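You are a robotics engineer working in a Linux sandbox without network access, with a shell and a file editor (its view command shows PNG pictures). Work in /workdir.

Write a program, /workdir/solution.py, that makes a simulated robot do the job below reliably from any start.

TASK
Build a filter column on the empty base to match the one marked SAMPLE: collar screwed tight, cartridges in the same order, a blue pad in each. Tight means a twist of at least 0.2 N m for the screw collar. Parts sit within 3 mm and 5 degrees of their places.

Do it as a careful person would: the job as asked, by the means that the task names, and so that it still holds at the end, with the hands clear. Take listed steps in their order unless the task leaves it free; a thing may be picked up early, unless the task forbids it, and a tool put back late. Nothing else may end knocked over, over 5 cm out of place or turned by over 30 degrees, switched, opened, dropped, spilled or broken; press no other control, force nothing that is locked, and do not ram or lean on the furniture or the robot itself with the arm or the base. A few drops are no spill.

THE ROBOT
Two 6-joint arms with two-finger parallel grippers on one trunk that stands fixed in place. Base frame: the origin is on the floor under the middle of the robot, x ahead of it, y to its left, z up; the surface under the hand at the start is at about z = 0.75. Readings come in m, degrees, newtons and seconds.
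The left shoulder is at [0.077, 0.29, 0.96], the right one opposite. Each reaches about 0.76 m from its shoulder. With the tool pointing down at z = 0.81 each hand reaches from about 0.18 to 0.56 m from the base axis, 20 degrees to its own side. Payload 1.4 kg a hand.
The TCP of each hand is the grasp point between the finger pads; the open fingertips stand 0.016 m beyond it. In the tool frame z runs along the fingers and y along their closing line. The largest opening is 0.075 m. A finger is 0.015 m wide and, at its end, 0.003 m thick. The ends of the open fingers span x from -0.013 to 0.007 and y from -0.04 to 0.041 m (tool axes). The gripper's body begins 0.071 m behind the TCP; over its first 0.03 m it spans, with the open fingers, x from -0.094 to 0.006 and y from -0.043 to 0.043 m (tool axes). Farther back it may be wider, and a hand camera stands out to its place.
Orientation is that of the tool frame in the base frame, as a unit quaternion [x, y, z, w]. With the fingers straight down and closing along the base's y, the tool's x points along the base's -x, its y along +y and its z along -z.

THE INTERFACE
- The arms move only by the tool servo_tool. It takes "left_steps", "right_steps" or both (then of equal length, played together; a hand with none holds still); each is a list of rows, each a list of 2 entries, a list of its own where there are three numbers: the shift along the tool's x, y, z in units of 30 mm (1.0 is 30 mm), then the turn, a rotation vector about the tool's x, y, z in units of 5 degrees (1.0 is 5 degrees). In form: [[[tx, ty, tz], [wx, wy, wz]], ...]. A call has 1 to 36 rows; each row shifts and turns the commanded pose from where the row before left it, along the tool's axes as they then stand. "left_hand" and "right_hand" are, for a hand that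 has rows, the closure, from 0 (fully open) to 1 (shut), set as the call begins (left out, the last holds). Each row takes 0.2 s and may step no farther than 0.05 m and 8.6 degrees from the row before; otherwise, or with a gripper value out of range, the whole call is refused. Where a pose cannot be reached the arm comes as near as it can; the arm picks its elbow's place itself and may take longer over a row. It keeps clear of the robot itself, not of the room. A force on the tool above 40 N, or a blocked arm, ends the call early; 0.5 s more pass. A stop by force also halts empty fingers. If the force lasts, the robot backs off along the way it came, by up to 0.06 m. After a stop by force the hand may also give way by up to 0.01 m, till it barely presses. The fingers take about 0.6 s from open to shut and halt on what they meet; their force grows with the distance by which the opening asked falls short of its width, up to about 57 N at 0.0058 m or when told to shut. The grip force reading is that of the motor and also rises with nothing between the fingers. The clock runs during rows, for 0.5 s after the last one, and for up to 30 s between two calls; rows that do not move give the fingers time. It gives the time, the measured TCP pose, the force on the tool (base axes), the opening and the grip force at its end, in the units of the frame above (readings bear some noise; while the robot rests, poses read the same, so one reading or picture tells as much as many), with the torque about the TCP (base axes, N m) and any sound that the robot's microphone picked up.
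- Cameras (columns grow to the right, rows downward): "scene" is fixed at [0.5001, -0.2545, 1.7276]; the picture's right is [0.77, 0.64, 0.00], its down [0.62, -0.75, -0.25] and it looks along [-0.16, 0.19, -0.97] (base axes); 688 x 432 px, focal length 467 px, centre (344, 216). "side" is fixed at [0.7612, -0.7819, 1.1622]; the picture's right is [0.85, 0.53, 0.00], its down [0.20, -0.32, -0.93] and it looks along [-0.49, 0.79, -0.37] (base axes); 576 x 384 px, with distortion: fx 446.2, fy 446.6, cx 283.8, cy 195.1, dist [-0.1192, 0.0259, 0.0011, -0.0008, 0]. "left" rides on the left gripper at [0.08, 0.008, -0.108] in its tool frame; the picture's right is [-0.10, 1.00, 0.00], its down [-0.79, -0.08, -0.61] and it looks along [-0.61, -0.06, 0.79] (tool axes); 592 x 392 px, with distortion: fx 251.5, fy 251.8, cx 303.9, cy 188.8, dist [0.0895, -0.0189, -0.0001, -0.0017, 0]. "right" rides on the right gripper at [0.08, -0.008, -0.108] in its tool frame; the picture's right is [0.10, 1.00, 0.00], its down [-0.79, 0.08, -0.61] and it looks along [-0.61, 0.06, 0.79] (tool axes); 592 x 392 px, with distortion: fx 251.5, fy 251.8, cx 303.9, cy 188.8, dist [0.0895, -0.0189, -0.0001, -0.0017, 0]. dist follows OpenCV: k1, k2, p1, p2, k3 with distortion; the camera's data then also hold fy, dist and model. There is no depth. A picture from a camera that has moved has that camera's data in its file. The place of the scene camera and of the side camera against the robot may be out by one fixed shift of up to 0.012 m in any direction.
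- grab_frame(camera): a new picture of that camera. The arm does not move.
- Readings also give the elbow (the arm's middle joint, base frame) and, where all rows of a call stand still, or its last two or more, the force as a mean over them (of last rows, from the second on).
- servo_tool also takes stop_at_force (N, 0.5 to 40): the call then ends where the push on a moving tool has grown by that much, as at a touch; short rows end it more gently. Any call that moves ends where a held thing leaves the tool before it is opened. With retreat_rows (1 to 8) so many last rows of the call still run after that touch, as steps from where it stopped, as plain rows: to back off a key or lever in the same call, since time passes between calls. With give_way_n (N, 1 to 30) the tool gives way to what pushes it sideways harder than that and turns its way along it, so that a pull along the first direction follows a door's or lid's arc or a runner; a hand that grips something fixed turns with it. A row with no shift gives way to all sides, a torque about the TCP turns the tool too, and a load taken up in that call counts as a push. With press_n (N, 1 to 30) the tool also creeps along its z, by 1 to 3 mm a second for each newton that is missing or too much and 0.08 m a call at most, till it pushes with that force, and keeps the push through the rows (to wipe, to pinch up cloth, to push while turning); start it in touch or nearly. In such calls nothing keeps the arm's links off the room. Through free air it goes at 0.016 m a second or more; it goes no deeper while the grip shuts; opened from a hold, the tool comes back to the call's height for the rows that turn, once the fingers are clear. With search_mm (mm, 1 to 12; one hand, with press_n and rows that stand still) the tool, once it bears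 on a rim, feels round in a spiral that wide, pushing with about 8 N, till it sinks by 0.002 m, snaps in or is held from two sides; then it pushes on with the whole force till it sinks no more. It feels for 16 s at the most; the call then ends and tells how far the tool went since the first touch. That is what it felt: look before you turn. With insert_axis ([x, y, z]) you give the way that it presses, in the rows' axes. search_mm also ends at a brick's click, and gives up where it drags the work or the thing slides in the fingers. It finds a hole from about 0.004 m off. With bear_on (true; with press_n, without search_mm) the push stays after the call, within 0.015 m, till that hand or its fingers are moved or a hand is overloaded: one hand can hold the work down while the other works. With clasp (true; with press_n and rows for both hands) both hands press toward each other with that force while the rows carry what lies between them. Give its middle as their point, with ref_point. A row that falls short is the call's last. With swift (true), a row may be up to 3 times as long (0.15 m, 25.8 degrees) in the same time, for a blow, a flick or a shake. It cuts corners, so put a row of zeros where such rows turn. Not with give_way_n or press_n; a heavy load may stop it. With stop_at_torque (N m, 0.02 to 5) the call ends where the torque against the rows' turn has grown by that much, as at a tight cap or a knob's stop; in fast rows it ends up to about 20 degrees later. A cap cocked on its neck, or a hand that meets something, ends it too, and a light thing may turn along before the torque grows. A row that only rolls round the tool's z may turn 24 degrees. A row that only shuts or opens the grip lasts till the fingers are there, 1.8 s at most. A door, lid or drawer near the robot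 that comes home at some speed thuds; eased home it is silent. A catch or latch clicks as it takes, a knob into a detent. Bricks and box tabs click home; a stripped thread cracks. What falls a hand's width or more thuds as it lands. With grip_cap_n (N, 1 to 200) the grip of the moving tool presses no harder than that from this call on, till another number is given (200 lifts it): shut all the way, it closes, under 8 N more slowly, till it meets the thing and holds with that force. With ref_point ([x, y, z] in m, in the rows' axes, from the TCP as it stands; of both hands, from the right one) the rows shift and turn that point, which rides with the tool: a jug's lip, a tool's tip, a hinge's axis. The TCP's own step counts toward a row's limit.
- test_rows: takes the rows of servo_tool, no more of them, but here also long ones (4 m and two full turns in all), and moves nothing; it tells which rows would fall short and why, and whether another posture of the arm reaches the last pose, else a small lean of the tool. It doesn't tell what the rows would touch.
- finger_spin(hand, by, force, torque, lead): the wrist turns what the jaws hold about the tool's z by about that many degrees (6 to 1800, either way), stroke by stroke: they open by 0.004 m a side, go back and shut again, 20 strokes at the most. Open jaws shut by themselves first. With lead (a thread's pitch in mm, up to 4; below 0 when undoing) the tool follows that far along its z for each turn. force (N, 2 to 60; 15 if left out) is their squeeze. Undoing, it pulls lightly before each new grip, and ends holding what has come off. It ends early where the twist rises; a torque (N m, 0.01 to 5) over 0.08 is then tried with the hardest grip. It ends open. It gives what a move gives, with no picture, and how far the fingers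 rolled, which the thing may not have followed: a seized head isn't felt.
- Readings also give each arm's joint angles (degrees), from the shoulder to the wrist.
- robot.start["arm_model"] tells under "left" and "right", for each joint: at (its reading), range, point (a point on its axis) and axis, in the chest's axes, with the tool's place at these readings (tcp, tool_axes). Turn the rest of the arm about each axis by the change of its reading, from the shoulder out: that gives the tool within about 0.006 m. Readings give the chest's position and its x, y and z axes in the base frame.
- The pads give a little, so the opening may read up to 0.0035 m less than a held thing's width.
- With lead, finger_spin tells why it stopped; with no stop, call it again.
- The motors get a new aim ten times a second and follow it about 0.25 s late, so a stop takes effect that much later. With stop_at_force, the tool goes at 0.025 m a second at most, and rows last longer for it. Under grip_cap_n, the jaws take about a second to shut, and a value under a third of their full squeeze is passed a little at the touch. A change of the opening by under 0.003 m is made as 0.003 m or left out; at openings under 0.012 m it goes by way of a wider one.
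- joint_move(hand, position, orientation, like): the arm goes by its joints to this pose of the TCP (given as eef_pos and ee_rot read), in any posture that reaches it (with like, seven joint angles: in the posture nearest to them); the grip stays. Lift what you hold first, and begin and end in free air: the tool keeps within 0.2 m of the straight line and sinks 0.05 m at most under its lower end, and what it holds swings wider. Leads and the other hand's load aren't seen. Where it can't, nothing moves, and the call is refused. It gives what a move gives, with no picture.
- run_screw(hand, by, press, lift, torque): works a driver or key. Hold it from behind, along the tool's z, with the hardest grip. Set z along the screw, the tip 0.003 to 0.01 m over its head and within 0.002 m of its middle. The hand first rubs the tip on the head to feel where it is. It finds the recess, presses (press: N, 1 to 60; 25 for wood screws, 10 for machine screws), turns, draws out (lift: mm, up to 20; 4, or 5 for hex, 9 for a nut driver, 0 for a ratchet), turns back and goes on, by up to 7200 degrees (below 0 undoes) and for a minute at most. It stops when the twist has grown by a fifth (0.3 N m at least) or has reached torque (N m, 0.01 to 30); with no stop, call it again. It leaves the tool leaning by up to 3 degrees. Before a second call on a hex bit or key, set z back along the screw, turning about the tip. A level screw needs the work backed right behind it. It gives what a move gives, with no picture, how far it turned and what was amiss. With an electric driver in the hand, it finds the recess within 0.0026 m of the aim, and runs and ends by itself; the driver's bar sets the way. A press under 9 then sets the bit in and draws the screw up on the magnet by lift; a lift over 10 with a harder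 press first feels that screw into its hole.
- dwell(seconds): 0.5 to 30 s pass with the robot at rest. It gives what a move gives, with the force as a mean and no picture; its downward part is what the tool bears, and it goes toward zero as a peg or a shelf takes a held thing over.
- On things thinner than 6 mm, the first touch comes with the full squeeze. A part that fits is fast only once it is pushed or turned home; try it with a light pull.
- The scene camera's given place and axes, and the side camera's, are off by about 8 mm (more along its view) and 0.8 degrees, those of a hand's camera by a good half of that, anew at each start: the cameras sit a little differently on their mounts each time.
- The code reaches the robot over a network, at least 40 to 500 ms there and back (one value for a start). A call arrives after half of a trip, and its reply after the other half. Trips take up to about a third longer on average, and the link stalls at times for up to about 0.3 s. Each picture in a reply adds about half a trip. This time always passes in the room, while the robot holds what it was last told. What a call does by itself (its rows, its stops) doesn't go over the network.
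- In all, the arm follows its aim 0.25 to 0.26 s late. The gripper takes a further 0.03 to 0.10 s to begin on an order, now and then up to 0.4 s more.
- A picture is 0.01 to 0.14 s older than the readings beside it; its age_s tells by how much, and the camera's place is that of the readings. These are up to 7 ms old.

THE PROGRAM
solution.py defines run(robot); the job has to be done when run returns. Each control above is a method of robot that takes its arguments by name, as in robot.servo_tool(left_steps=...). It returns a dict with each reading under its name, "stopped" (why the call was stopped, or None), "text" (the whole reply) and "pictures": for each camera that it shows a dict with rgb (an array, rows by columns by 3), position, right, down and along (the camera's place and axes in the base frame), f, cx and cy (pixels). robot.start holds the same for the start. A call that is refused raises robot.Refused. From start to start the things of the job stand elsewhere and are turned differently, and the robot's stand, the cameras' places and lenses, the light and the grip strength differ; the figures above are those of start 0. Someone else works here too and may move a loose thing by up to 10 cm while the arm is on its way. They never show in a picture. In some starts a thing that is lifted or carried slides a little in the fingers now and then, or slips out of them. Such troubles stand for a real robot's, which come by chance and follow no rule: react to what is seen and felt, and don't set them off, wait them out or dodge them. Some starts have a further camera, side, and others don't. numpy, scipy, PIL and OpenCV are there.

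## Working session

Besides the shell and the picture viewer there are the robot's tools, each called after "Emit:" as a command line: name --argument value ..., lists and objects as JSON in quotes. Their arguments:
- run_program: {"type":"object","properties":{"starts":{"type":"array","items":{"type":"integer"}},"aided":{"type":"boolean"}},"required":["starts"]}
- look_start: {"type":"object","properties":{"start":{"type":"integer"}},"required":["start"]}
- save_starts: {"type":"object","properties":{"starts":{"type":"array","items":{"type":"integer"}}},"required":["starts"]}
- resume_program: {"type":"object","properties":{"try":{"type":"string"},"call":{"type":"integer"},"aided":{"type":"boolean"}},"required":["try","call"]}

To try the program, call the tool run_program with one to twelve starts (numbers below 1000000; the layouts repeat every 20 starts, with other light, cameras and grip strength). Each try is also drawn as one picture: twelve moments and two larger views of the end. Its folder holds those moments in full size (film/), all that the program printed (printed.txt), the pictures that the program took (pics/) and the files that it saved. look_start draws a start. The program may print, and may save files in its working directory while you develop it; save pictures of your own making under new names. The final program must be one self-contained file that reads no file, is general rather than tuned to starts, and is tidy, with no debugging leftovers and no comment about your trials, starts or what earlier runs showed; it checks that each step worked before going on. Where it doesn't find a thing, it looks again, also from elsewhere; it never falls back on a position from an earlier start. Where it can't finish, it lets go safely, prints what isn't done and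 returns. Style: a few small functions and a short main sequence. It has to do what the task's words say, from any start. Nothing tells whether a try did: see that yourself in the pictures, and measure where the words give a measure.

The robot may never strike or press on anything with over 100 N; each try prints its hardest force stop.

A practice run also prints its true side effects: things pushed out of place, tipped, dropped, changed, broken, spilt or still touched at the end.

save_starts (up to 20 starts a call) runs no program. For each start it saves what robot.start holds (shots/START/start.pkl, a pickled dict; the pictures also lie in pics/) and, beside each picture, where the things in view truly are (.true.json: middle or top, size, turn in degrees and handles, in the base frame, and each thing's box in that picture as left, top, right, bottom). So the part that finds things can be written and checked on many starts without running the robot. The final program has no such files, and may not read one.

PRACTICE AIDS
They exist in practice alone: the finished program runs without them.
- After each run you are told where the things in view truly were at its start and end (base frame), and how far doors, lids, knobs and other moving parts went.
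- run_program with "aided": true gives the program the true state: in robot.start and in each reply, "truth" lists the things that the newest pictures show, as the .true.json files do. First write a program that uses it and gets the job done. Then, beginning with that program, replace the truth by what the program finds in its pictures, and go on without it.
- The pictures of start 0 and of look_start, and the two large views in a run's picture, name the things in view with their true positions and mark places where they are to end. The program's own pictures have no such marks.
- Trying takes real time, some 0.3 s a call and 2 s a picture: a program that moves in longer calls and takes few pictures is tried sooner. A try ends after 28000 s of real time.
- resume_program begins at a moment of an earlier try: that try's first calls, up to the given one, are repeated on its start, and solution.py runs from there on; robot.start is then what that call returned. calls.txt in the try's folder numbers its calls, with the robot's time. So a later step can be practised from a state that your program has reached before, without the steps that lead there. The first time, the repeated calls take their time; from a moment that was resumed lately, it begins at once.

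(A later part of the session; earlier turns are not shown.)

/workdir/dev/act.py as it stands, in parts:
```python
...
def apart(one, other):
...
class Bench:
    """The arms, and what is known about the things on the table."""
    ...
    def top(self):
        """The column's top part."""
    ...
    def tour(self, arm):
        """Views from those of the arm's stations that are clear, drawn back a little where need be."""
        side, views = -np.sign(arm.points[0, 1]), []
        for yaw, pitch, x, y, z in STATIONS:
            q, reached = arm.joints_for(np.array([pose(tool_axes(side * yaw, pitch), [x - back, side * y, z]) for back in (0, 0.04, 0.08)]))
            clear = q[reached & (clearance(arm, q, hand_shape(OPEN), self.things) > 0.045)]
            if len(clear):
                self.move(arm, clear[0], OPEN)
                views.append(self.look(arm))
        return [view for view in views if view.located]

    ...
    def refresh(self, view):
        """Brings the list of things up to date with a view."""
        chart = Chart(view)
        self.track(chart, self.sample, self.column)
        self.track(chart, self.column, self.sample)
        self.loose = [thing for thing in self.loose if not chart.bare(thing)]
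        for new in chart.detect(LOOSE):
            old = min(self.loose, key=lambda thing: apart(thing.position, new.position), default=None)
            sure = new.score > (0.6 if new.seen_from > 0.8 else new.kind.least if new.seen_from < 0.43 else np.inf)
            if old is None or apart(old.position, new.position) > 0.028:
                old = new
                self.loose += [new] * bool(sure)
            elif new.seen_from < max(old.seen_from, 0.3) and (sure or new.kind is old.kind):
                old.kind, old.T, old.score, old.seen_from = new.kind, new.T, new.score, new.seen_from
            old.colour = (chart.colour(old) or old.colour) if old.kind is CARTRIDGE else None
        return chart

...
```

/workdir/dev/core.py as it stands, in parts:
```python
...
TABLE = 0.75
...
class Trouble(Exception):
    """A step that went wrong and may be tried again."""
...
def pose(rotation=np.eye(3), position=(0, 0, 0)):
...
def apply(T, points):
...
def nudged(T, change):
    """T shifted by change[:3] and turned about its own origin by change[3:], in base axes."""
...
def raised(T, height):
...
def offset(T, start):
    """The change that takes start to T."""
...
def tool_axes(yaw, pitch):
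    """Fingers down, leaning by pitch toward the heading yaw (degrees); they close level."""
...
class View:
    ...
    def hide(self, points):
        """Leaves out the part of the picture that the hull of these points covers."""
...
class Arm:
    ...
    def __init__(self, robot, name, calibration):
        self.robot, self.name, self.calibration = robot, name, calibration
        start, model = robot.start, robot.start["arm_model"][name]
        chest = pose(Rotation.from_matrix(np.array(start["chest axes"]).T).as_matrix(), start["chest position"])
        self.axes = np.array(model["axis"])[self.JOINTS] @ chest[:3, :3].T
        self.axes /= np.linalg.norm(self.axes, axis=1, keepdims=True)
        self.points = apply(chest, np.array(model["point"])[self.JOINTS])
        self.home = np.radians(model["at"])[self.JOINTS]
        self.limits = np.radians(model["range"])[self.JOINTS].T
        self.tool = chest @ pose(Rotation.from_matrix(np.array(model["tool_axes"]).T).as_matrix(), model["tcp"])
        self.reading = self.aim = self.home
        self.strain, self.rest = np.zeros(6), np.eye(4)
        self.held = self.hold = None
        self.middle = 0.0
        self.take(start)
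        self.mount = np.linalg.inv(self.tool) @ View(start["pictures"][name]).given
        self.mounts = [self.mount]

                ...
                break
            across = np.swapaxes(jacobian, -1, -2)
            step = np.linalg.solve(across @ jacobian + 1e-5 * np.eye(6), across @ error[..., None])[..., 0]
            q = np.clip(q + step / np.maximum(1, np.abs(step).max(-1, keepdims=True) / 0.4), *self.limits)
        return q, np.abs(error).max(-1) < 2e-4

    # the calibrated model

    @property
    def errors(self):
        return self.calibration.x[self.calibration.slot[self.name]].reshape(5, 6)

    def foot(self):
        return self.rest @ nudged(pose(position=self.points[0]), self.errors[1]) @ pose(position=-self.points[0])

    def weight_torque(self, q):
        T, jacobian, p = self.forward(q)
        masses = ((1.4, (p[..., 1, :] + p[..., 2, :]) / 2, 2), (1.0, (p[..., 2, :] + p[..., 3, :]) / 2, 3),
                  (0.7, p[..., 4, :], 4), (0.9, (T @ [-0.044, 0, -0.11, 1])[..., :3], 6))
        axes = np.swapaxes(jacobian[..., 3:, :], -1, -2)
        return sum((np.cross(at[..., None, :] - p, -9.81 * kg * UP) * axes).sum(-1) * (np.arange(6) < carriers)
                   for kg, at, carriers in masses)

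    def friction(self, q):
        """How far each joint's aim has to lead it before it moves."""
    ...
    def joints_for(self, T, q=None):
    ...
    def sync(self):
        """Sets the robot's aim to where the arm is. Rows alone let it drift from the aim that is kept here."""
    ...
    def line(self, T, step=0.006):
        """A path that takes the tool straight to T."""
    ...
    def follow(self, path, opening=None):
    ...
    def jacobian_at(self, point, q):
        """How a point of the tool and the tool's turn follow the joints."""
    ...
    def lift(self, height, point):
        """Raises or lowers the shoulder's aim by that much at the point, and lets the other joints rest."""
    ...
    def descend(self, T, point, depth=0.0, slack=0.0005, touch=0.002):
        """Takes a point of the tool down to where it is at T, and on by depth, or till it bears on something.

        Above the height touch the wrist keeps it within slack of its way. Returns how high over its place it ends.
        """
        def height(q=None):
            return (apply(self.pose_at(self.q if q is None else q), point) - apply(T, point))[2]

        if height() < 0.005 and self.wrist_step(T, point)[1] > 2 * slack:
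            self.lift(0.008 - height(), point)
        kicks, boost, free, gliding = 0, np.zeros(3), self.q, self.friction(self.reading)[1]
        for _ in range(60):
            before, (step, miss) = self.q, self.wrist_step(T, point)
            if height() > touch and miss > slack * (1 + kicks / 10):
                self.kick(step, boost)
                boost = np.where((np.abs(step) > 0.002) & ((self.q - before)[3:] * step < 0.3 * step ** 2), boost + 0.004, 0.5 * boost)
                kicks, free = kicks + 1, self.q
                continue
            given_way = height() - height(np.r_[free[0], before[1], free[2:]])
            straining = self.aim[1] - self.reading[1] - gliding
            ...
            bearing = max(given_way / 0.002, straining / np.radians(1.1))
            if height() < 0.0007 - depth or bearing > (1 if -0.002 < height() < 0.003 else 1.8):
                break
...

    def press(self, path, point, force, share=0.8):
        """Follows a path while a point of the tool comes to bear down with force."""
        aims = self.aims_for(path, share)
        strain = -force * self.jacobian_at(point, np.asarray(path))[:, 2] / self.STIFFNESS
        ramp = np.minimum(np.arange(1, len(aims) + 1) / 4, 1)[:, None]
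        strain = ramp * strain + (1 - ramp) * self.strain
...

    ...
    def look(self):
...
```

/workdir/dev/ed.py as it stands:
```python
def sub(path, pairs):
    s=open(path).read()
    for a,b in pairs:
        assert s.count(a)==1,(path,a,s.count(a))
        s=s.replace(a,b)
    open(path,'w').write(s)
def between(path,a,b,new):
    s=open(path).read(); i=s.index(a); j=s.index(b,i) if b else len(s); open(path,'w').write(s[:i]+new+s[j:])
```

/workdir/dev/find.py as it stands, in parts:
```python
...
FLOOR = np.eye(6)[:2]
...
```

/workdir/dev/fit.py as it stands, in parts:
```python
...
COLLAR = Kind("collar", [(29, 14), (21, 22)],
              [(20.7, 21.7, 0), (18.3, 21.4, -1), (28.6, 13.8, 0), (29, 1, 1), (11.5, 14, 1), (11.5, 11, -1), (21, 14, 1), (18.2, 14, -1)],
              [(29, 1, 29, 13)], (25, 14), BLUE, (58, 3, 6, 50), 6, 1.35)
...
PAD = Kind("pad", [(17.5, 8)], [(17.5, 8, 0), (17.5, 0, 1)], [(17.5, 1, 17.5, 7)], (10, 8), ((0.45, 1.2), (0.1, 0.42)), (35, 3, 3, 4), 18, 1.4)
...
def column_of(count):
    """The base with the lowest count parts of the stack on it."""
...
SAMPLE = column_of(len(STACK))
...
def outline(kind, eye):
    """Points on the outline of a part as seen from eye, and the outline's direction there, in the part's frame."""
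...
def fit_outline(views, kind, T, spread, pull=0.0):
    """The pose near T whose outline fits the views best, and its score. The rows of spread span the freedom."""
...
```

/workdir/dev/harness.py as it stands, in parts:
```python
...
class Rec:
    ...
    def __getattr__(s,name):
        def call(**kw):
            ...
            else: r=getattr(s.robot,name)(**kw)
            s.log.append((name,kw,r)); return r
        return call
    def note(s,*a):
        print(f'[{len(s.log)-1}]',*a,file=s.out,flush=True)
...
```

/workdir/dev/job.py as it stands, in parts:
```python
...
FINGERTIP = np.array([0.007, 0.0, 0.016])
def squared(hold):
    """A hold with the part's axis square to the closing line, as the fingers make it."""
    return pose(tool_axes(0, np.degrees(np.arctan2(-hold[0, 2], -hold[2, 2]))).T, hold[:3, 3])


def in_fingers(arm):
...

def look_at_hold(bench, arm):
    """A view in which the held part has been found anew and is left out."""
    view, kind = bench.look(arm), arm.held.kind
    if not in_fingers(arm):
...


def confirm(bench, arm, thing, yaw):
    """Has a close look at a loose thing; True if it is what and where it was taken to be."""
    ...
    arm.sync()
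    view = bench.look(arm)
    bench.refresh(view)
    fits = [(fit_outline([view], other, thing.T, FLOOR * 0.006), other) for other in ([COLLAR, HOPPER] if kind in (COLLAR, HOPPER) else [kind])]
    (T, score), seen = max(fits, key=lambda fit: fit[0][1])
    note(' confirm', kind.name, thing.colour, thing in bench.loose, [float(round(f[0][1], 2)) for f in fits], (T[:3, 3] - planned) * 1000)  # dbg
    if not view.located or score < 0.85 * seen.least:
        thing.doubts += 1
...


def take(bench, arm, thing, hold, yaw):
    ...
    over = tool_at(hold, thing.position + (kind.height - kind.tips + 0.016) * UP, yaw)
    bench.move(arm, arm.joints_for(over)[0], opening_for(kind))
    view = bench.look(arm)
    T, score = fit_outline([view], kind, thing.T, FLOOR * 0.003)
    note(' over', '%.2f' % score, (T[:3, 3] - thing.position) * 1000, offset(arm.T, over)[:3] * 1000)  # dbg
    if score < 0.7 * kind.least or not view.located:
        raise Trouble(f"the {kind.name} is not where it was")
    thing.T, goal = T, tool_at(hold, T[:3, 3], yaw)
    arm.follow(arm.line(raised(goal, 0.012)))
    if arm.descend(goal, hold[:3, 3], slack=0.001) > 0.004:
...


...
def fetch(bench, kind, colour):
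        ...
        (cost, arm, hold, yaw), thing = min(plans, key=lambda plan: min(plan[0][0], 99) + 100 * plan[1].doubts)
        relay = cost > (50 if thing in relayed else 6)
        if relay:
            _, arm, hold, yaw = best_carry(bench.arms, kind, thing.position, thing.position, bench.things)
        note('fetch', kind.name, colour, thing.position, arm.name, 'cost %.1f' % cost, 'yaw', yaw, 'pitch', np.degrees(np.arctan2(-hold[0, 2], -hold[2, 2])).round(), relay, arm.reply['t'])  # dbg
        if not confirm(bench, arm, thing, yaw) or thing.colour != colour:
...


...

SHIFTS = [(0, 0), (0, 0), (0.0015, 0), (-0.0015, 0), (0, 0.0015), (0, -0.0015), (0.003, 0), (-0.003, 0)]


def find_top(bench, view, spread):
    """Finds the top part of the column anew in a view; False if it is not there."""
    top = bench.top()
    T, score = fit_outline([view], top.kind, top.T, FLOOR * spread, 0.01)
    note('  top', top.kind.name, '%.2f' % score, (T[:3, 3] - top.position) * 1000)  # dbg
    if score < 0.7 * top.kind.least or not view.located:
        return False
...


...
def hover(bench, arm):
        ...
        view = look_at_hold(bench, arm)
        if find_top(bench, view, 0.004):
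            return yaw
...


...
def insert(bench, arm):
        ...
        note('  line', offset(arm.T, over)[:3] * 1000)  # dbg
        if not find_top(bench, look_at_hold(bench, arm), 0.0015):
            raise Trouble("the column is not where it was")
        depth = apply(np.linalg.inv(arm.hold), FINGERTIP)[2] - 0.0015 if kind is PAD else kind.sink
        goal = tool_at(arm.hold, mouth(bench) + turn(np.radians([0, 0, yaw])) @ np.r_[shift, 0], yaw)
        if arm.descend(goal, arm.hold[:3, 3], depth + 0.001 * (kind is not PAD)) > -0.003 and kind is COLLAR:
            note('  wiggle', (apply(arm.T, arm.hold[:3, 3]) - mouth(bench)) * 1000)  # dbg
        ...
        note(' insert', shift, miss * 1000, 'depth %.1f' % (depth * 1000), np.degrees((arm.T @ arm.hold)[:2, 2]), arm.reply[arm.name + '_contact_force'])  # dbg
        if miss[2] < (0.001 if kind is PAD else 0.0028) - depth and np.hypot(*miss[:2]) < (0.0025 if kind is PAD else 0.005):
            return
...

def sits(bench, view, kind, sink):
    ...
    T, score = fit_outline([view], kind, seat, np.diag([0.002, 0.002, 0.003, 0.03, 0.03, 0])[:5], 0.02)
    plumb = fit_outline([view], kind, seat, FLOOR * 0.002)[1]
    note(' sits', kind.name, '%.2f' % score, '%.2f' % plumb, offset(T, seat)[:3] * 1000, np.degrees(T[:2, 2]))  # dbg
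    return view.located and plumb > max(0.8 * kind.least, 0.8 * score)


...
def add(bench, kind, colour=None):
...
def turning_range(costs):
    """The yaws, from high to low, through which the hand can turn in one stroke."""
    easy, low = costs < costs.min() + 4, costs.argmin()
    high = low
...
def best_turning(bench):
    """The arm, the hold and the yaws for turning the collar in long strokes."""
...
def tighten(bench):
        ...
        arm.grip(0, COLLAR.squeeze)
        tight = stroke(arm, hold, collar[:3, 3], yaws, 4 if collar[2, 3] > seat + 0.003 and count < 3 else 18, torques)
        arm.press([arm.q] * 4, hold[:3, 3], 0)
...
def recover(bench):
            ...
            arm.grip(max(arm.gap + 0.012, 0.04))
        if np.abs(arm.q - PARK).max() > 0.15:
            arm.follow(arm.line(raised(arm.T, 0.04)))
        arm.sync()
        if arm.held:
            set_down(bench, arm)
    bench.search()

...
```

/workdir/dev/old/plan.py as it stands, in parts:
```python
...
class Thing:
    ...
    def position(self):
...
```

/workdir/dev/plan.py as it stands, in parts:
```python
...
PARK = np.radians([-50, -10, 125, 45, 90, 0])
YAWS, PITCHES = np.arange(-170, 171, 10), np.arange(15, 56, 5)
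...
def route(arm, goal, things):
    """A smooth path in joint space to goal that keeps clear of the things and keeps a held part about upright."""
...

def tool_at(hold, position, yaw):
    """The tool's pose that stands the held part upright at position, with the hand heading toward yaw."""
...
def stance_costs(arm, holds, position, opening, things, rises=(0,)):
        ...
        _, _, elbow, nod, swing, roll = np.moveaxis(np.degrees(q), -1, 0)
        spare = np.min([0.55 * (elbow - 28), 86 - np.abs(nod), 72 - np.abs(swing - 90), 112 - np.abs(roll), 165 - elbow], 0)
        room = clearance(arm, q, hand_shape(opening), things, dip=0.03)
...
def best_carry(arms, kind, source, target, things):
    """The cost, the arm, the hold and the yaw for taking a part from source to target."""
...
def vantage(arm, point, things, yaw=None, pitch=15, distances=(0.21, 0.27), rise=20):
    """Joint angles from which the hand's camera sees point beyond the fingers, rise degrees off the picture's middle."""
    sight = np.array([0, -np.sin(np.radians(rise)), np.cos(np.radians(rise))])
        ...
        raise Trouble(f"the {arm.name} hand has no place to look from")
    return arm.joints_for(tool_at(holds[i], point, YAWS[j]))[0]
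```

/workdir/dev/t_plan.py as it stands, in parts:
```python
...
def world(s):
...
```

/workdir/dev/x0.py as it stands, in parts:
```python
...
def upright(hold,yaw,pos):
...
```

```bash
cd /workdir/dev && python3 - <<'E'
from ed import *
sub('core.py',[
('''        self.middle = 0.0
''','''        self.middles = []
'''),
('''    @property
    def lens(self):''','''    @property
    def middle(self):
        """Where along the closing line the camera sees the things that the fingers have centred."""
        return np.median(self.middles) if self.middles else 0.0

    @property
    def lens(self):'''),
('''        kicks, boost, free, gliding = 0, np.zeros(3), self.q, self.friction(self.reading)[1]
''','''        kicks, boost, free, gliding, heights = 0, np.zeros(3), self.q, self.friction(self.reading)[1], []
'''),
('''            if height() < 0.0007 - depth or bearing > (1 if -0.002 < height() < 0.003 else 1.8):''',
'''            heights.append(height())
            stalled = len(heights) > 6 and heights[-7] - heights[-1] < 0.001
            if height() < 0.0007 - depth or bearing > (1 if height() < 0.003 else 1.8) or stalled:'''),
('''        strain = -force * self.jacobian_at(point, np.asarray(path))[:, 2] / self.STIFFNESS
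''','''        give = -self.jacobian_at(point, np.asarray(path))[:, 2] / self.STIFFNESS
        strain = give * min(force, np.radians(13) / np.abs(give).max())
'''),
('''comes to bear down with force."""''','''comes to bear down with force, or as much of it as the wrist stands."""'''),
])
sub('plan.py',[("0.55 * (elbow - 28)","0.65 * (elbow - 34)")])
sub('act.py',[
('''        if np.abs(arm.q - PARK).max() > 0.15:
            arm.follow(route(arm, PARK, self.things))

    def move(self, arm, goal, opening=None):
        """Takes one arm to the joint angles goal, with the other out of its way."""
        for other''','''        """Folds an arm away, with what it holds upright."""
        goal = PARK.copy()
        goal[3] -= np.radians(pitch_of(arm.hold) - 20) if arm.held else 0
        if np.abs(arm.q - goal).max() > 0.15:
            arm.follow(route(arm, goal, self.things))

    def move(self, arm, T, opening=None):
        """Takes one hand to the pose T, with the other out of its way."""
        goal, reached = arm.joints_for(T)
        if not reached:
            raise Trouble(f"the {arm.name} arm cannot reach there")
        for other'''),
('''            q, reached = arm.joints_for(np.array([pose(tool_axes(side * yaw, pitch), [x - back, side * y, z]) for back in (0, 0.04, 0.08)]))
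            clear = q[reached''','''            poses = np.array([pose(tool_axes(side * yaw, pitch), [x - back, side * y, z]) for back in (0, 0.04, 0.08)])
            q, reached = arm.joints_for(poses)
            clear = poses[reached'''),
('''            elif new.seen_from < max(old.seen_from, 0.3) and (sure or new.kind is old.kind):
                old.kind, old.T, old.score, old.seen_from = new.kind, new.T, new.score, new.seen_from
''','''            elif new.seen_from < max(old.seen_from, 0.3):
                if sure or new.kind is old.kind and (old.seen_from > 0.5 or apart(old.position, new.position) < 0.008):
                    old.kind, old.T, old.score, old.seen_from = new.kind, new.T, new.score, new.seen_from
                    old.doubts = min(old.doubts, 1) if sure else old.doubts
'''),
])
sub('plan.py',[
('''def tool_at(''','''def pitch_of(hold):
    return np.degrees(np.arctan2(-hold[0, 2], -hold[2, 2]))


def tool_at('''),
('''"""Joint angles from which''','''"""A pose of the tool from which'''),
('''    return arm.joints_for(tool_at(holds[i], point, YAWS[j]))[0]''','''    return tool_at(holds[i], point, YAWS[j])'''),
])
s=open('job.py').read()
import re
s=s.replace("bench.move(arm, arm.joints_for(over)[0], ","bench.move(arm, over, ")
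s=re.sub(r"bench\.move\(arm, arm\.joints_for\((tool_at\(.*?, yaws?(?:\[0\])?\))\)\[0\]",r"bench.move(arm, \1",s)
s=s.replace("np.degrees(np.arctan2(-hold[0, 2], -hold[2, 2])).round()","pitch_of(hold).round()").replace("np.degrees(np.arctan2(-hold[0, 2], -hold[2, 2]))","pitch_of(hold)")
open('job.py','w').write(s)
between('job.py','def look_at_hold','def confirm','''def look_at_hold(bench, arm, fresh=False):
    """A view in which the held part has been found anew and is left out. A part that slides mostly sinks."""
    view, thing = bench.look(arm), arm.held
    kind, hold = thing.kind, arm.hold
    if not in_fingers(arm):
        raise Trouble(f"the {kind.name} is not in the fingers")
    T = view.tool @ hold @ np.diag([1, min(1, arm.gap / kind.width) if kind is PAD else 1, 1, 1])
    across, up, none = view.tool[:3, 1], T[:3, 2], np.zeros(3)
    tilt = np.r_[np.cross(across, T[:3, 3] - view.tool[:3, 3]), across]
    if fresh:
        found = fit_outline([view], kind, T, [np.r_[0.002 * across, none], np.r_[0.0015 * up, none]], 0.01)[0]
        arm.middles.append(apply(np.linalg.inv(view.tool), found[:3, 3])[1])
        T = nudged(T, np.r_[(arm.middle - hold[1, 3]) * across, none])
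    T, score = fit_outline([view], kind, T, [np.r_[0.003 * up, none]], 0.02)
    first = score  # dbg
    if fresh or score < 0.7 * thing.score:
        freedom = np.array([np.r_[0.0008 * np.cross(across, up), none], np.r_[0.001 * up, none], 0.025 * tilt])
        T, score = fit_outline([view], kind, T, freedom * (1 if fresh else 2), 0.03)
        thing.score = score
    arm.hold = squared(np.linalg.inv(view.tool) @ T)
    note('  hold', kind.name, '%.1f' % (arm.gap * 1000), hold[:3, 3] * 1000, '%.2f %.2f' % (first, score), hold[:3, :3].T @ (arm.hold - hold)[:3, 3] * 1000, '%.1f' % (pitch_of(arm.hold) - pitch_of(hold)), np.array(arm.middles[-1:]) * 1000 if fresh else '')  # dbg
    view.hide(apply(T, outline(kind, apply(np.linalg.inv(T), view.T[:3, 3]))[0]))
    return view


''')
sub('job.py',[
('''    if score < 0.7 * kind.least or not view.located:
        raise Trouble(f"the {kind.name} is not where it was")
    thing.T, goal = T, tool_at(hold, T[:3, 3], yaw)
''','''    if score < 0.7 * kind.least:
        raise Trouble(f"the {kind.name} is not where it was")
    thing.T, goal = T, tool_at(hold, T[:3, 3], yaw)
'''),
('''    T, score = fit_outline([view], kind, thing.T, FLOOR * 0.003)
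    note(' over',''','''    T, score = refind(arm, view, thing, 0.002)
    note(' over','''),
('''    view = bench.look(arm)
    T, score = fit_outline([view], kind, thing.T, FLOOR * 0.002) if kind is not PAD else (thing.T, 0)
    note(' gripped', '%.2f' % score, (T[:3, 3] - thing.position) * 1000, arm.reply[arm.name + '_finger_force'])  # dbg
    arm.held, arm.hold = thing, squared(np.linalg.inv(view.tool) @ T)
    arm.hold[1, 3] = arm.middle if kind is PAD else arm.hold[1, 3]
''','''    arm.held, arm.hold = thing, squared(np.linalg.inv(arm.T) @ thing.T)
    arm.hold[1, 3] = arm.middle
'''),
('''0.05)))
    look_at_hold(bench, arm)
''','''0.05)))
    look_at_hold(bench, arm, fresh=True)
'''),
('''def confirm(''','''def refind(arm, view, thing, spread):
    """A known thing's pose in a view, and its score. Its height is sure, so the arm's is set right by it."""
    T, score = fit_outline([view], thing.kind, thing.T, np.diag([spread, spread, 0.001 if view.located else 0.003, 0, 0, 0])[:3], 0.015)
    error = T[2, 3] - thing.position[2]
    note('   refind', view.located, '%.1f' % (error * 1000))  # dbg
    if score > 0.7 * thing.kind.least:
        arm.rest = raised(arm.rest, -error)
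    return raised(T, -error), score


def confirm('''),
('''def find_top(bench, view, spread):''','''def find_top(bench, arm, view, spread):'''),
('''fit_outline([view], top.kind, top.T, FLOOR * spread, 0.01)''','''refind(arm, view, top, spread)'''),
('''    if score < 0.7 * top.kind.least or not view.located:''','''    if score < 0.8 * top.kind.least:'''),
('''find_top(bench, view, 0.004)''','''find_top(bench, arm, view, 0.003)'''),
('''SHIFTS = [(0, 0), (0, 0), (0.0015, 0), (-0.0015, 0), (0, 0.0015), (0, -0.0015), (0.003, 0), (-0.003, 0)]''',
'''# Where to aim in successive tries, ahead of and beside the mouth as it is seen, in mm.
SHIFTS = [(0, 0), (-1.5, 0), (1.5, 0), (0, 0), (-3, 0), (3, 0), (0, 1.5), (0, -1.5)]'''),
('''        if not find_top(bench, look_at_hold(bench, arm), 0.0015):''','''        if not find_top(bench, arm, look_at_hold(bench, arm), 0.001):'''),
('''np.r_[shift, 0], yaw)
        if arm.descend(goal, arm.hold[:3, 3], depth + 0.001 * (kind is not PAD)) > -0.003 and kind is COLLAR:''',
'''np.r_[shift, 0] / 1000, yaw)
        if arm.descend(goal, arm.hold[:3, 3], depth) > -0.003 and kind is COLLAR:'''),
('''- 0.0015 if kind is PAD else kind.sink
''','''- 0.0015 if kind is PAD else kind.sink - 0.0005
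'''),
('''(0.001 if kind is PAD else 0.0028) - depth and np.hypot(*miss[:2]) < (0.0025 if kind is PAD else 0.005):''','''(0.001 if kind is PAD else 0.0025) - depth and np.hypot(*miss[:2]) < (0.0025 if kind is PAD else 0.008):'''),
('''    plumb = fit_outline([view], kind, seat, FLOOR * 0.002)[1]
    note(' sits', kind.name, '%.2f' % score, '%.2f' % plumb, offset(T, seat)[:3] * 1000, np.degrees(T[:2, 2]))  # dbg
    return view.located and plumb > max(0.8 * kind.least, 0.8 * score)
''','''    note(' sits', kind.name, '%.2f' % score, view.located, offset(T, seat)[:3] * 1000, np.degrees(T[:2, 2]))  # dbg
    return score > 0.9 * kind.least and -0.004 < T[2, 3] - seat[2, 3] < 0.0025 and T[2, 2] > np.cos(np.radians(4))
'''),
("costs < costs.min() + 4,","costs < costs.min() + 2,"),
("else 18, torques)","else 16, torques)"),
('''            arm.follow(arm.line(raised(arm.T, 0.04)))
        arm.sync()''','''            arm.lift(0.04, FINGERTIP)
        arm.sync()'''),
])
sub('harness.py',[("            s.log.append((name,kw,r)); return r","            s.log.append((name,kw,r))\n            if (r.get('t') or 0)>1750: raise RuntimeError('time cap')\n            return r")])
E
grep -n "bench.move" job.py | cut -c1-140; cat > t_turn.py <<'E'
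from t_plan import *
import job,act; job.note=lambda *a:None
for s in range(20):
    arms,things=world(s); b=act.Bench.__new__(act.Bench); b.arms=arms; b.sample=[t for t in things if t.kind is SAMPLE][0]; b.column=[t for t in things if t.colour=='column'][0]
    b.loose=[t for t in things if t not in (b.sample,b.column) and t.kind is not COLLAR]; b.level=1; b.column.kind=column_of(1)
    a,h,y=job.best_turning(b); q=a.joints_for(np.array([tool_at(h,b.top().position,v) for v in y]))[0]
    print(s,a.name[0],round(pitch_of(h)),y[0],y[-1],'elbow',np.degrees(q[:,2].min()).round(),end=' | ')
E
python3 t_turn.py; python3 t_plan.py | awk '$1==12||$1==14||$1==15||$1==17||$1==1||$1==6'
```

```text
57:    bench.move(arm, vantage(arm, planned + kind.height * UP, bench.things, yaw - 30, 20), OPEN)
75:    bench.move(arm, over, opening_for(kind))
134:    bench.move(arm, tool_at(arm.hold, place + 0.04 * UP, yaw))
202:        bench.move(arm, tool_at(arm.hold, mouth(bench) + 0.035 * UP, yaw))
254:        bench.move(arm, vantage(arm, mouth(bench), bench.things + [top], yaw, 25, (0.15, 0.19)))
315:    bench.move(arm, tool_at(hold, collar[:3, 3] + 0.04 * UP, yaws[0]), OPEN)
0 r 20 70 -30 elbow 49.0 | 1 r 35 80 -20 elbow 51.0 | 2 r 15 70 -30 elbow 56.0 | 3 r 20 70 -30 elbow 52.0 | 4 r 20 80 -20 elbow 51.0 | 5 r 15 80 -20 elbow 56.0 | 6 r 25 70 -20 elbow 49.0 | 7 r 15 70 -30 elbow 61.0 | 8 r 25 70 -30 elbow 51.0 | 9 r 15 80 -20 elbow 72.0 | 10 r 20 80 -20 elbow 52.0 | 11 r 15 70 -30 elbow 52.0 | 12 r 35 70 -30 elbow 48.0 | 13 r 15 60 -40 elbow 59.0 | 14 l 35 10 -70 elbow 46.0 | 15 r 40 60 -30 elbow 45.0 | 16 r 15 70 -30 elbow 78.0 | 17 r 30 70 -20 elbow 46.0 | 18 r 15 70 -30 elbow 60.0 | 19 r 15 70 -30 elbow 65.0 | 1  sc:r30/1 qu:r35/1 st:r35/1 ca:r35/1 st:r35/1 po:r40/1 st:r45/2 gr:r45/2 st:l45/3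 fi:r45/2 du:r50/2
6  sc:r25/1 qu:r30/1 st:r30/1 ca:r30/1 st:r35/1 po:r35/1 st:l45/3 gr:r40/1 st:l50/5 fi:r45/2 du:r45/2
12  sc:r30/1 qu:r35/1 st:r35/1 ca:r35/1 st:r45/3 po:r40/1 st:r50/7 gr:r45/2 st:r15/inf fi:r50/2 du:r50/2
14  sc:r45/2 qu:r45/2 st:r45/2 ca:r50/2 st:l40/2 po:l45/3 st:l45/3 gr:r55/4 st:l45/3 fi:l50/3 du:l50/4
15  sc:r35/1 qu:r40/1 st:r40/1 ca:r40/1 st:r45/2 po:r45/2 st:r45/2 gr:r50/3 st:r50/4 fi:r55/3 du:r55/8
17  sc:r30/1 qu:r35/1 st:r35/1 ca:r35/1 st:r35/1 po:r40/1 st:r40/1 gr:r45/2 st:r50/4 fi:r55/3 du:r50/2
```

```bash
cd /workdir/dev && python3 - <<'E'
from ed import *
sub('job.py',[('''        relay = cost > (50 if thing in relayed else 6)
''','''        handy = best_carry(bench.arms, kind, np.array([0.42, target[1], TABLE]), target, [bench.sample])[0]
        relay = cost > handy + (50 if thing in relayed else 5)
''')])
E
./mk.sh core.py fit.py find.py plan.py act.py harness.py job.py; cat > names.py <<'E'
"""undefined global names in a file"""
import ast,sys,builtins
t=ast.parse(open(sys.argv[1]).read()); d=set(dir(builtins))|{'note'}
for n in ast.walk(t):
    if isinstance(n,(ast.FunctionDef,ast.ClassDef)): d.add(n.name)
    elif isinstance(n,ast.Name) and not isinstance(n.ctx,ast.Load): d.add(n.id)
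    elif isinstance(n,ast.arg): d.add(n.arg)
    elif isinstance(n,ast.alias): d.add(n.asname or n.name)
    elif isinstance(n,ast.ExceptHandler) and n.name: d.add(n.name)
used={n.id for n in ast.walk(t) if isinstance(n,ast.Name) and isinstance(n.ctx,ast.Load)}|{n.attr for n in ast.walk(t) if isinstance(n,ast.Attribute)}
print('undefined',{n.id for n in ast.walk(t) if isinstance(n,ast.Name) and n.id not in d},'unused',[n.name for n in ast.walk(t) if isinstance(n,ast.FunctionDef) and n.name not in used and '__' not in n.name]+[x.id for n in t.body if isinstance(n,ast.Assign) for x in ast.walk(n.targets[0]) if isinstance(x,ast.Name) and x.id not in used])
E
python3 names.py ../solution.py
```

```text
undefined set() unused ['run', 'STILL']
```

Emit:
run_program --starts '[60,74,55,52,41,43]'

```text
start 60: the program ran to its end; ended at 1113 s after 651 calls; force stops 0; side effects: none; picture: runs/023_start60/film.png
truly, at the start (base frame, m): column base middle [0.541, -0.086, 0.778], turned 68.0 degrees; quartz cartridge middle [0.351, -0.353, 0.772], turned 175.0 degrees; strainer pad middle [0.42, -0.079, 0.754], turned -40.0 degrees; carbon cartridge middle [0.406, -0.158, 0.772], turned -71.0 degrees; strainer pad middle [0.397, 0.012, 0.754], turned -170.0 degrees; porcelain cartridge middle [0.5, -0.211, 0.772], turned 151.0 degrees; strainer pad middle [0.362, 0.249, 0.754], turned -1.0 degrees; granite cartridge middle [0.38, -0.257, 0.772], turned 110.0 degrees; strainer pad middle [0.391, 0.125, 0.754], turned 50.0 degrees; filling hopper middle [0.316, 0.109, 0.769], turned -104.0 degrees; dust cover middle [0.437, -0.379, 0.762], turned 11.0 degrees; screw collar middle [0.322, -0.116, 0.761], turned -96.0 degrees; sample column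 middle [0.482, 0.254, 0.88], turned -116.0 degrees; notebook middle [0.68, 0.28, 0.756], turned -86.0 degrees
truly, at the end (base frame, m): column base middle [0.542, -0.086, 0.778], turned 67.0 degrees; quartz cartridge middle [0.542, -0.086, 0.832], turned -148.0 degrees; strainer pad middle [0.541, -0.085, 0.876], turned -48.0 degrees; carbon cartridge middle [0.542, -0.086, 0.868], turned -69.0 degrees; strainer pad middle [0.542, -0.085, 0.84], turned 169.0 degrees; porcelain cartridge middle [0.542, -0.087, 0.904], turned 178.0 degrees; strainer pad middle [0.541, -0.087, 0.948], turned -18.0 degrees; granite cartridge middle [0.542, -0.087, 0.94], turned 120.0 degrees; strainer pad middle [0.542, -0.086, 0.912], turned 59.0 degrees; filling hopper middle [0.542, -0.087, 0.973], turned -145.0 degrees; dust cover middle [0.542, -0.087, 0.997], turned 40.0 degrees; screw collar middle [0.542, -0.086, 0.807], turned 68.0 degrees; sample column middle [0.482, 0.254, 0.88], turned -116.0 degrees
truly, parts that move: lamp button slides from 0 (shut) to 3 (open) mm: -0 at the start, -0 to -0 on the way, -0 at the end; lamp head turns from 0 (shut) to 45 (open) degrees: -0 at the start, -0 to -0 on the way, -0 at the end
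Trying again: the pad is not where it was.
Trying again: the pad is not where it was.

start 74: the program ran to its end; ended at 1087 s after 630 calls; force stops 0; side effects: none; picture: runs/023_start74/film.png
truly, at the start (base frame, m): column base middle [0.587, 0.05, 0.778], turned 71.0 degrees; quartz cartridge middle [0.414, -0.195, 0.772], turned 172.0 degrees; strainer pad middle [0.466, 0.144, 0.754], turned 51.0 degrees; carbon cartridge middle [0.424, -0.086, 0.772], turned 143.0 degrees; strainer pad middle [0.411, 0.296, 0.754], turned 88.0 degrees; porcelain cartridge middle [0.522, -0.112, 0.772], turned 94.0 degrees; strainer pad middle [0.387, 0.085, 0.754], turned -126.0 degrees; granite cartridge middle [0.496, -0.292, 0.772], turned 13.0 degrees; strainer pad middle [0.416, 0.222, 0.754], turned -69.0 degrees; filling hopper middle [0.572, 0.183, 0.769], turned 159.0 degrees; dust cover middle [0.527, -0.182, 0.762], turned 86.0 degrees; screw collar middle [0.448, 0.012, 0.761], turned -7.0 degrees; sample column middle [0.543, 0.302, 0.88], turned -92.0 degrees
truly, at the end (base frame, m): column base middle [0.585, 0.05, 0.778], turned 68.0 degrees; quartz cartridge middle [0.585, 0.05, 0.832], turned -178.0 degrees; strainer pad middle [0.585, 0.05, 0.912], turned 40.0 degrees; carbon cartridge middle [0.585, 0.05, 0.868], turned 144.0 degrees; strainer pad middle [0.585, 0.05, 0.876], turned 49.0 degrees; porcelain cartridge middle [0.585, 0.049, 0.904], turned 74.0 degrees; strainer pad middle [0.585, 0.049, 0.84], turned -145.0 degrees; granite cartridge middle [0.586, 0.049, 0.94], turned 43.0 degrees; strainer pad middle [0.586, 0.05, 0.948], turned -91.0 degrees; filling hopper middle [0.585, 0.049, 0.973], turned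 129.0 degrees; dust cover middle [0.527, -0.182, 0.762], turned 86.0 degrees; screw collar middle [0.585, 0.05, 0.807], turned 140.0 degrees; sample column middle [0.543, 0.302, 0.88], turned -92.0 degrees; notebook middle [0.73, 0.38, 0.756], turned -86.0 degrees; lamp button middle [0.795, 0.185, 0.776], slid to -0.0 (shut 0.0, open 0.003)
truly, parts that move: lamp button slides from 0 (shut) to 3 (open) mm: -0 at the start, -0 to -0 on the way, -0 at the end
FAILED Failure('no cover was found within reach')

start 55: the program ran to its end; ended at 1449 s after 768 calls; force stops 0; side effects: none; picture: runs/023_start55/film.png
truly, at the start (base frame, m): column base middle [0.639, -0.164, 0.778], turned 76.0 degrees; quartz cartridge middle [0.53, -0.238, 0.772], turned 93.0 degrees; strainer pad middle [0.402, 0.078, 0.754], turned -137.0 degrees; carbon cartridge middle [0.566, -0.309, 0.772], turned 45.0 degrees; strainer pad middle [0.668, -0.026, 0.754], turned 54.0 degrees; porcelain cartridge middle [0.484, -0.46, 0.772], turned -52.0 degrees; strainer pad middle [0.441, 0.201, 0.754], turned 85.0 degrees; granite cartridge middle [0.555, -0.437, 0.772], turned -16.0 degrees; strainer pad middle [0.588, -0.031, 0.754], turned 34.0 degrees; filling hopper middle [0.49, -0.129, 0.769], turned 22.0 degrees; dust cover middle [0.404, -0.304, 0.762], turned -119.0 degrees; screw collar middle [0.442, -0.033, 0.761], turned 26.0 degrees; sample column middle [0.513, 0.099, 0.88], turned -100.0 degrees
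truly, at the end (base frame, m): column base middle [0.639, -0.164, 0.778], turned 75.0 degrees; quartz cartridge middle [0.64, -0.164, 0.832], turned 73.0 degrees; strainer pad middle [0.639, -0.164, 0.84], turned -176.0 degrees; carbon cartridge middle [0.64, -0.163, 0.868], turned 56.0 degrees; strainer pad middle [0.638, -0.164, 0.948], turned 49.0 degrees; porcelain cartridge middle [0.639, -0.163, 0.904], turned -20.0 degrees; strainer pad middle [0.64, -0.164, 0.912], turned 59.0 degrees; granite cartridge middle [0.639, -0.163, 0.94], turned 4.0 degrees; strainer pad middle [0.64, -0.164, 0.876], turned 38.0 degrees; filling hopper middle [0.639, -0.163, 0.973], turned 12.0 degrees; dust cover middle [0.639, -0.162, 0.997], turned -79.0 degrees; screw collar middle [0.639, -0.164, 0.807], turned -173.0 degrees
truly, parts that move: lamp button slides from 0 (shut) to 3 (open) mm: -0 at the start, -0 to -0 on the way, -0 at the end; lamp head turns from 0 (shut) to 45 (open) degrees: -0 at the start, -0 to -0 on the way, -0 at the end
Trying again: the right arm was stopped: stopped in row 3 (right hand): the arm was blocked; the commanded pose is now the measured one.
Trying again: the right arm was stopped: stopped in row 3 (right hand): the arm was blocked; the commanded pose is now the measured one.
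Trying again: the cartridge is not where it was.

start 52: the program ran to its end; ended at 1620 s after 907 calls; force stops 0; side effects: col lid is still touched; picture: runs/023_start52/film.png
truly, at the start (base frame, m): column base middle [0.589, -0.092, 0.778], turned -69.0 degrees; quartz cartridge middle [0.377, -0.324, 0.772], turned -178.0 degrees; strainer pad middle [0.495, 0.054, 0.754], turned 20.0 degrees; carbon cartridge middle [0.38, -0.221, 0.772], turned 102.0 degrees; strainer pad middle [0.362, 0.341, 0.754], turned -33.0 degrees; porcelain cartridge middle [0.524, -0.227, 0.772], turned 128.0 degrees; strainer pad middle [0.568, 0.129, 0.754], turned 63.0 degrees; granite cartridge middle [0.449, -0.16, 0.772], turned -116.0 degrees; strainer pad middle [0.374, 0.279, 0.754], turned -17.0 degrees; filling hopper middle [0.484, 0.138, 0.769], turned -104.0 degrees; dust cover middle [0.455, -0.061, 0.762], turned 5.0 degrees; screw collar middle [0.381, 0.052, 0.761], turned 69.0 degrees; sample column middle [0.488, 0.272, 0.88], turned -70.0 degrees; porcelain sand sachet middle [0.675, -0.29, 0.758]; jar lid middle [0.715, -0.368, 0.805], turned -90.0 degrees
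truly, at the end (base frame, m): column base middle [0.586, -0.095, 0.778], turned -76.0 degrees; quartz cartridge middle [0.586, -0.095, 0.832], turned -161.0 degrees; strainer pad middle [0.586, -0.096, 0.84], turned 5.0 degrees; carbon cartridge middle [0.586, -0.094, 0.868], turned 113.0 degrees; strainer pad middle [0.585, -0.095, 0.948], turned -71.0 degrees; porcelain cartridge middle [0.586, -0.095, 0.904], turned 137.0 degrees; strainer pad middle [0.585, -0.094, 0.912], turned 8.0 degrees; granite cartridge middle [0.586, -0.094, 0.94], turned -116.0 degrees; strainer pad middle [0.586, -0.095, 0.876], turned -59.0 degrees; filling hopper middle [0.586, -0.094, 0.973], turned -134.0 degrees; dust cover middle [0.588, -0.091, 1.012], turned -5.0 degrees; screw collar middle [0.586, -0.095, 0.807], turned -149.0 degrees; small bag middle [0.75, -0.167, 0.753], turned -94.0 degrees; lamp head middle [0.755, -0.17, 1.303], turned to -0.0 degrees (shut 0.0, open 45.0); porcelain sand sachet middle [0.675, -0.29, 0.758]; sample column middle [0.488, 0.272, 0.88], turned -70.0 degrees
truly, parts that move: lamp button slides from 0 (shut) to 3 (open) mm: -0 at the start, -0 to -0 on the way, -0 at the end; lamp head turns from 0 (shut) to 45 (open) degrees: -0 at the start, -0 to -0 on the way, -0 at the end
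Trying again: the column is not where it was.
Trying again: the column is not where it was.
Trying again: the column is not where it was.
Trying again: the column is not where it was.
Trying again: the column is not where it was.
FAILED Failure('too many mishaps')

start 41: the program ran to its end; ended at 1133 s after 653 calls; force stops 0; side effects: none; picture: runs/023_start41/film.png
truly, at the start (base frame, m): column base middle [0.544, -0.007, 0.778], turned -21.0 degrees; quartz cartridge middle [0.381, -0.208, 0.772], turned 16.0 degrees; strainer pad middle [0.37, 0.269, 0.754], turned 56.0 degrees; carbon cartridge middle [0.45, -0.134, 0.772], turned 141.0 degrees; strainer pad middle [0.363, 0.189, 0.754], turned 164.0 degrees; porcelain cartridge middle [0.467, -0.232, 0.772], turned 120.0 degrees; strainer pad middle [0.602, 0.127, 0.754], turned -16.0 degrees; granite cartridge middle [0.499, -0.325, 0.772], turned 55.0 degrees; strainer pad middle [0.313, 0.114, 0.754], turned 97.0 degrees; filling hopper middle [0.498, 0.152, 0.769], turned -17.0 degrees; dust cover middle [0.358, -0.079, 0.762], turned 7.0 degrees; screw collar middle [0.342, 0.033, 0.761], turned -72.0 degrees; sample column middle [0.468, 0.305, 0.88], turned -89.0 degrees; porcelain sand sachet middle [0.625, -0.289, 0.758]; small bag middle [0.7, -0.167, 0.753], turned -94.0 degrees
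truly, at the end (base frame, m): column base middle [0.544, -0.007, 0.778], turned -22.0 degrees; quartz cartridge middle [0.544, -0.008, 0.832], turned 26.0 degrees; strainer pad middle [0.544, -0.009, 0.912], turned 40.0 degrees; carbon cartridge middle [0.544, -0.008, 0.868], turned 151.0 degrees; strainer pad middle [0.544, -0.009, 0.876], turned 127.0 degrees; porcelain cartridge middle [0.544, -0.008, 0.904], turned 141.0 degrees; strainer pad middle [0.543, -0.009, 0.948], turned -47.0 degrees; granite cartridge middle [0.544, -0.008, 0.94], turned 85.0 degrees; strainer pad middle [0.544, -0.009, 0.84], turned 72.0 degrees; filling hopper middle [0.544, -0.008, 0.973], turned -36.0 degrees; dust cover middle [0.545, -0.009, 0.997], turned -12.0 degrees; screw collar middle [0.544, -0.007, 0.807], turned 93.0 degrees; sample column middle [0.468, 0.305, 0.88], turned -89.0 degrees; foam disc middle [0.633, -0.564, 0.767], turned 83.0 degrees; quartz sand sachet middle [0.641, -0.501, 0.759]; filter tube middle [0.648, -0.566, 0.769], turned 83.0 degrees
truly, parts that move: lamp button slides from 0 (shut) to 3 (open) mm: -0 at the start, -0 to -0 on the way, -0 at the end; lamp head turns from 0 (shut) to 45 (open) degrees: -0 at the start, -0 to -0 on the way, -0 at the end
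Trying again: the column is not where it was.

start 43: the program ran to its end; ended at 976 s after 577 calls; force stops 0; side effects: none; picture: runs/023_start43/film.png
truly, at the start (base frame, m): column base middle [0.559, -0.144, 0.778], turned 146.0 degrees; quartz cartridge middle [0.492, -0.408, 0.772], turned 118.0 degrees; strainer pad middle [0.357, 0.081, 0.754], turned 167.0 degrees; carbon cartridge middle [0.497, -0.273, 0.772], turned -48.0 degrees; strainer pad middle [0.351, -0.046, 0.754], turned -105.0 degrees; porcelain cartridge middle [0.374, -0.289, 0.772], turned -84.0 degrees; strainer pad middle [0.417, 0.212, 0.754], turned 157.0 degrees; granite cartridge middle [0.576, -0.267, 0.772], turned 38.0 degrees; strainer pad middle [0.358, 0.231, 0.754], turned 91.0 degrees; filling hopper middle [0.539, -0.005, 0.769], turned -116.0 degrees; dust cover middle [0.391, -0.179, 0.762], turned -28.0 degrees; screw collar middle [0.442, 0.02, 0.761], turned 114.0 degrees; sample column middle [0.514, 0.162, 0.88], turned -87.0 degrees
truly, at the end (base frame, m): column base middle [0.558, -0.144, 0.778], turned 146.0 degrees; quartz cartridge middle [0.558, -0.144, 0.832], turned 147.0 degrees; strainer pad middle [0.557, -0.144, 0.876], turned 136.0 degrees; carbon cartridge middle [0.558, -0.145, 0.868], turned -29.0 degrees; strainer pad middle [0.557, -0.145, 0.84], turned -125.0 degrees; porcelain cartridge middle [0.558, -0.145, 0.904], turned -64.0 degrees; strainer pad middle [0.558, -0.145, 0.948], turned 158.0 degrees; granite cartridge middle [0.558, -0.145, 0.94], turned 58.0 degrees; strainer pad middle [0.557, -0.145, 0.912], turned 80.0 degrees; filling hopper middle [0.558, -0.146, 0.973], turned -126.0 degrees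; dust cover middle [0.558, -0.146, 0.997], turned -28.0 degrees; screw collar middle [0.558, -0.144, 0.807], turned -80.0 degrees
truly, parts that move: lamp button slides from 0 (shut) to 3 (open) mm: -0 at the start, -0 to -0 on the way, -0 at the end; lamp head turns from 0 (shut) to 45 (open) degrees: -0 at the start, -0 to -0 on the way, -0 at the end
Trying again: the right arm was stopped: stopped in row 9 (right hand): the held thing left the tool; the commanded pose is now the measured one.
```

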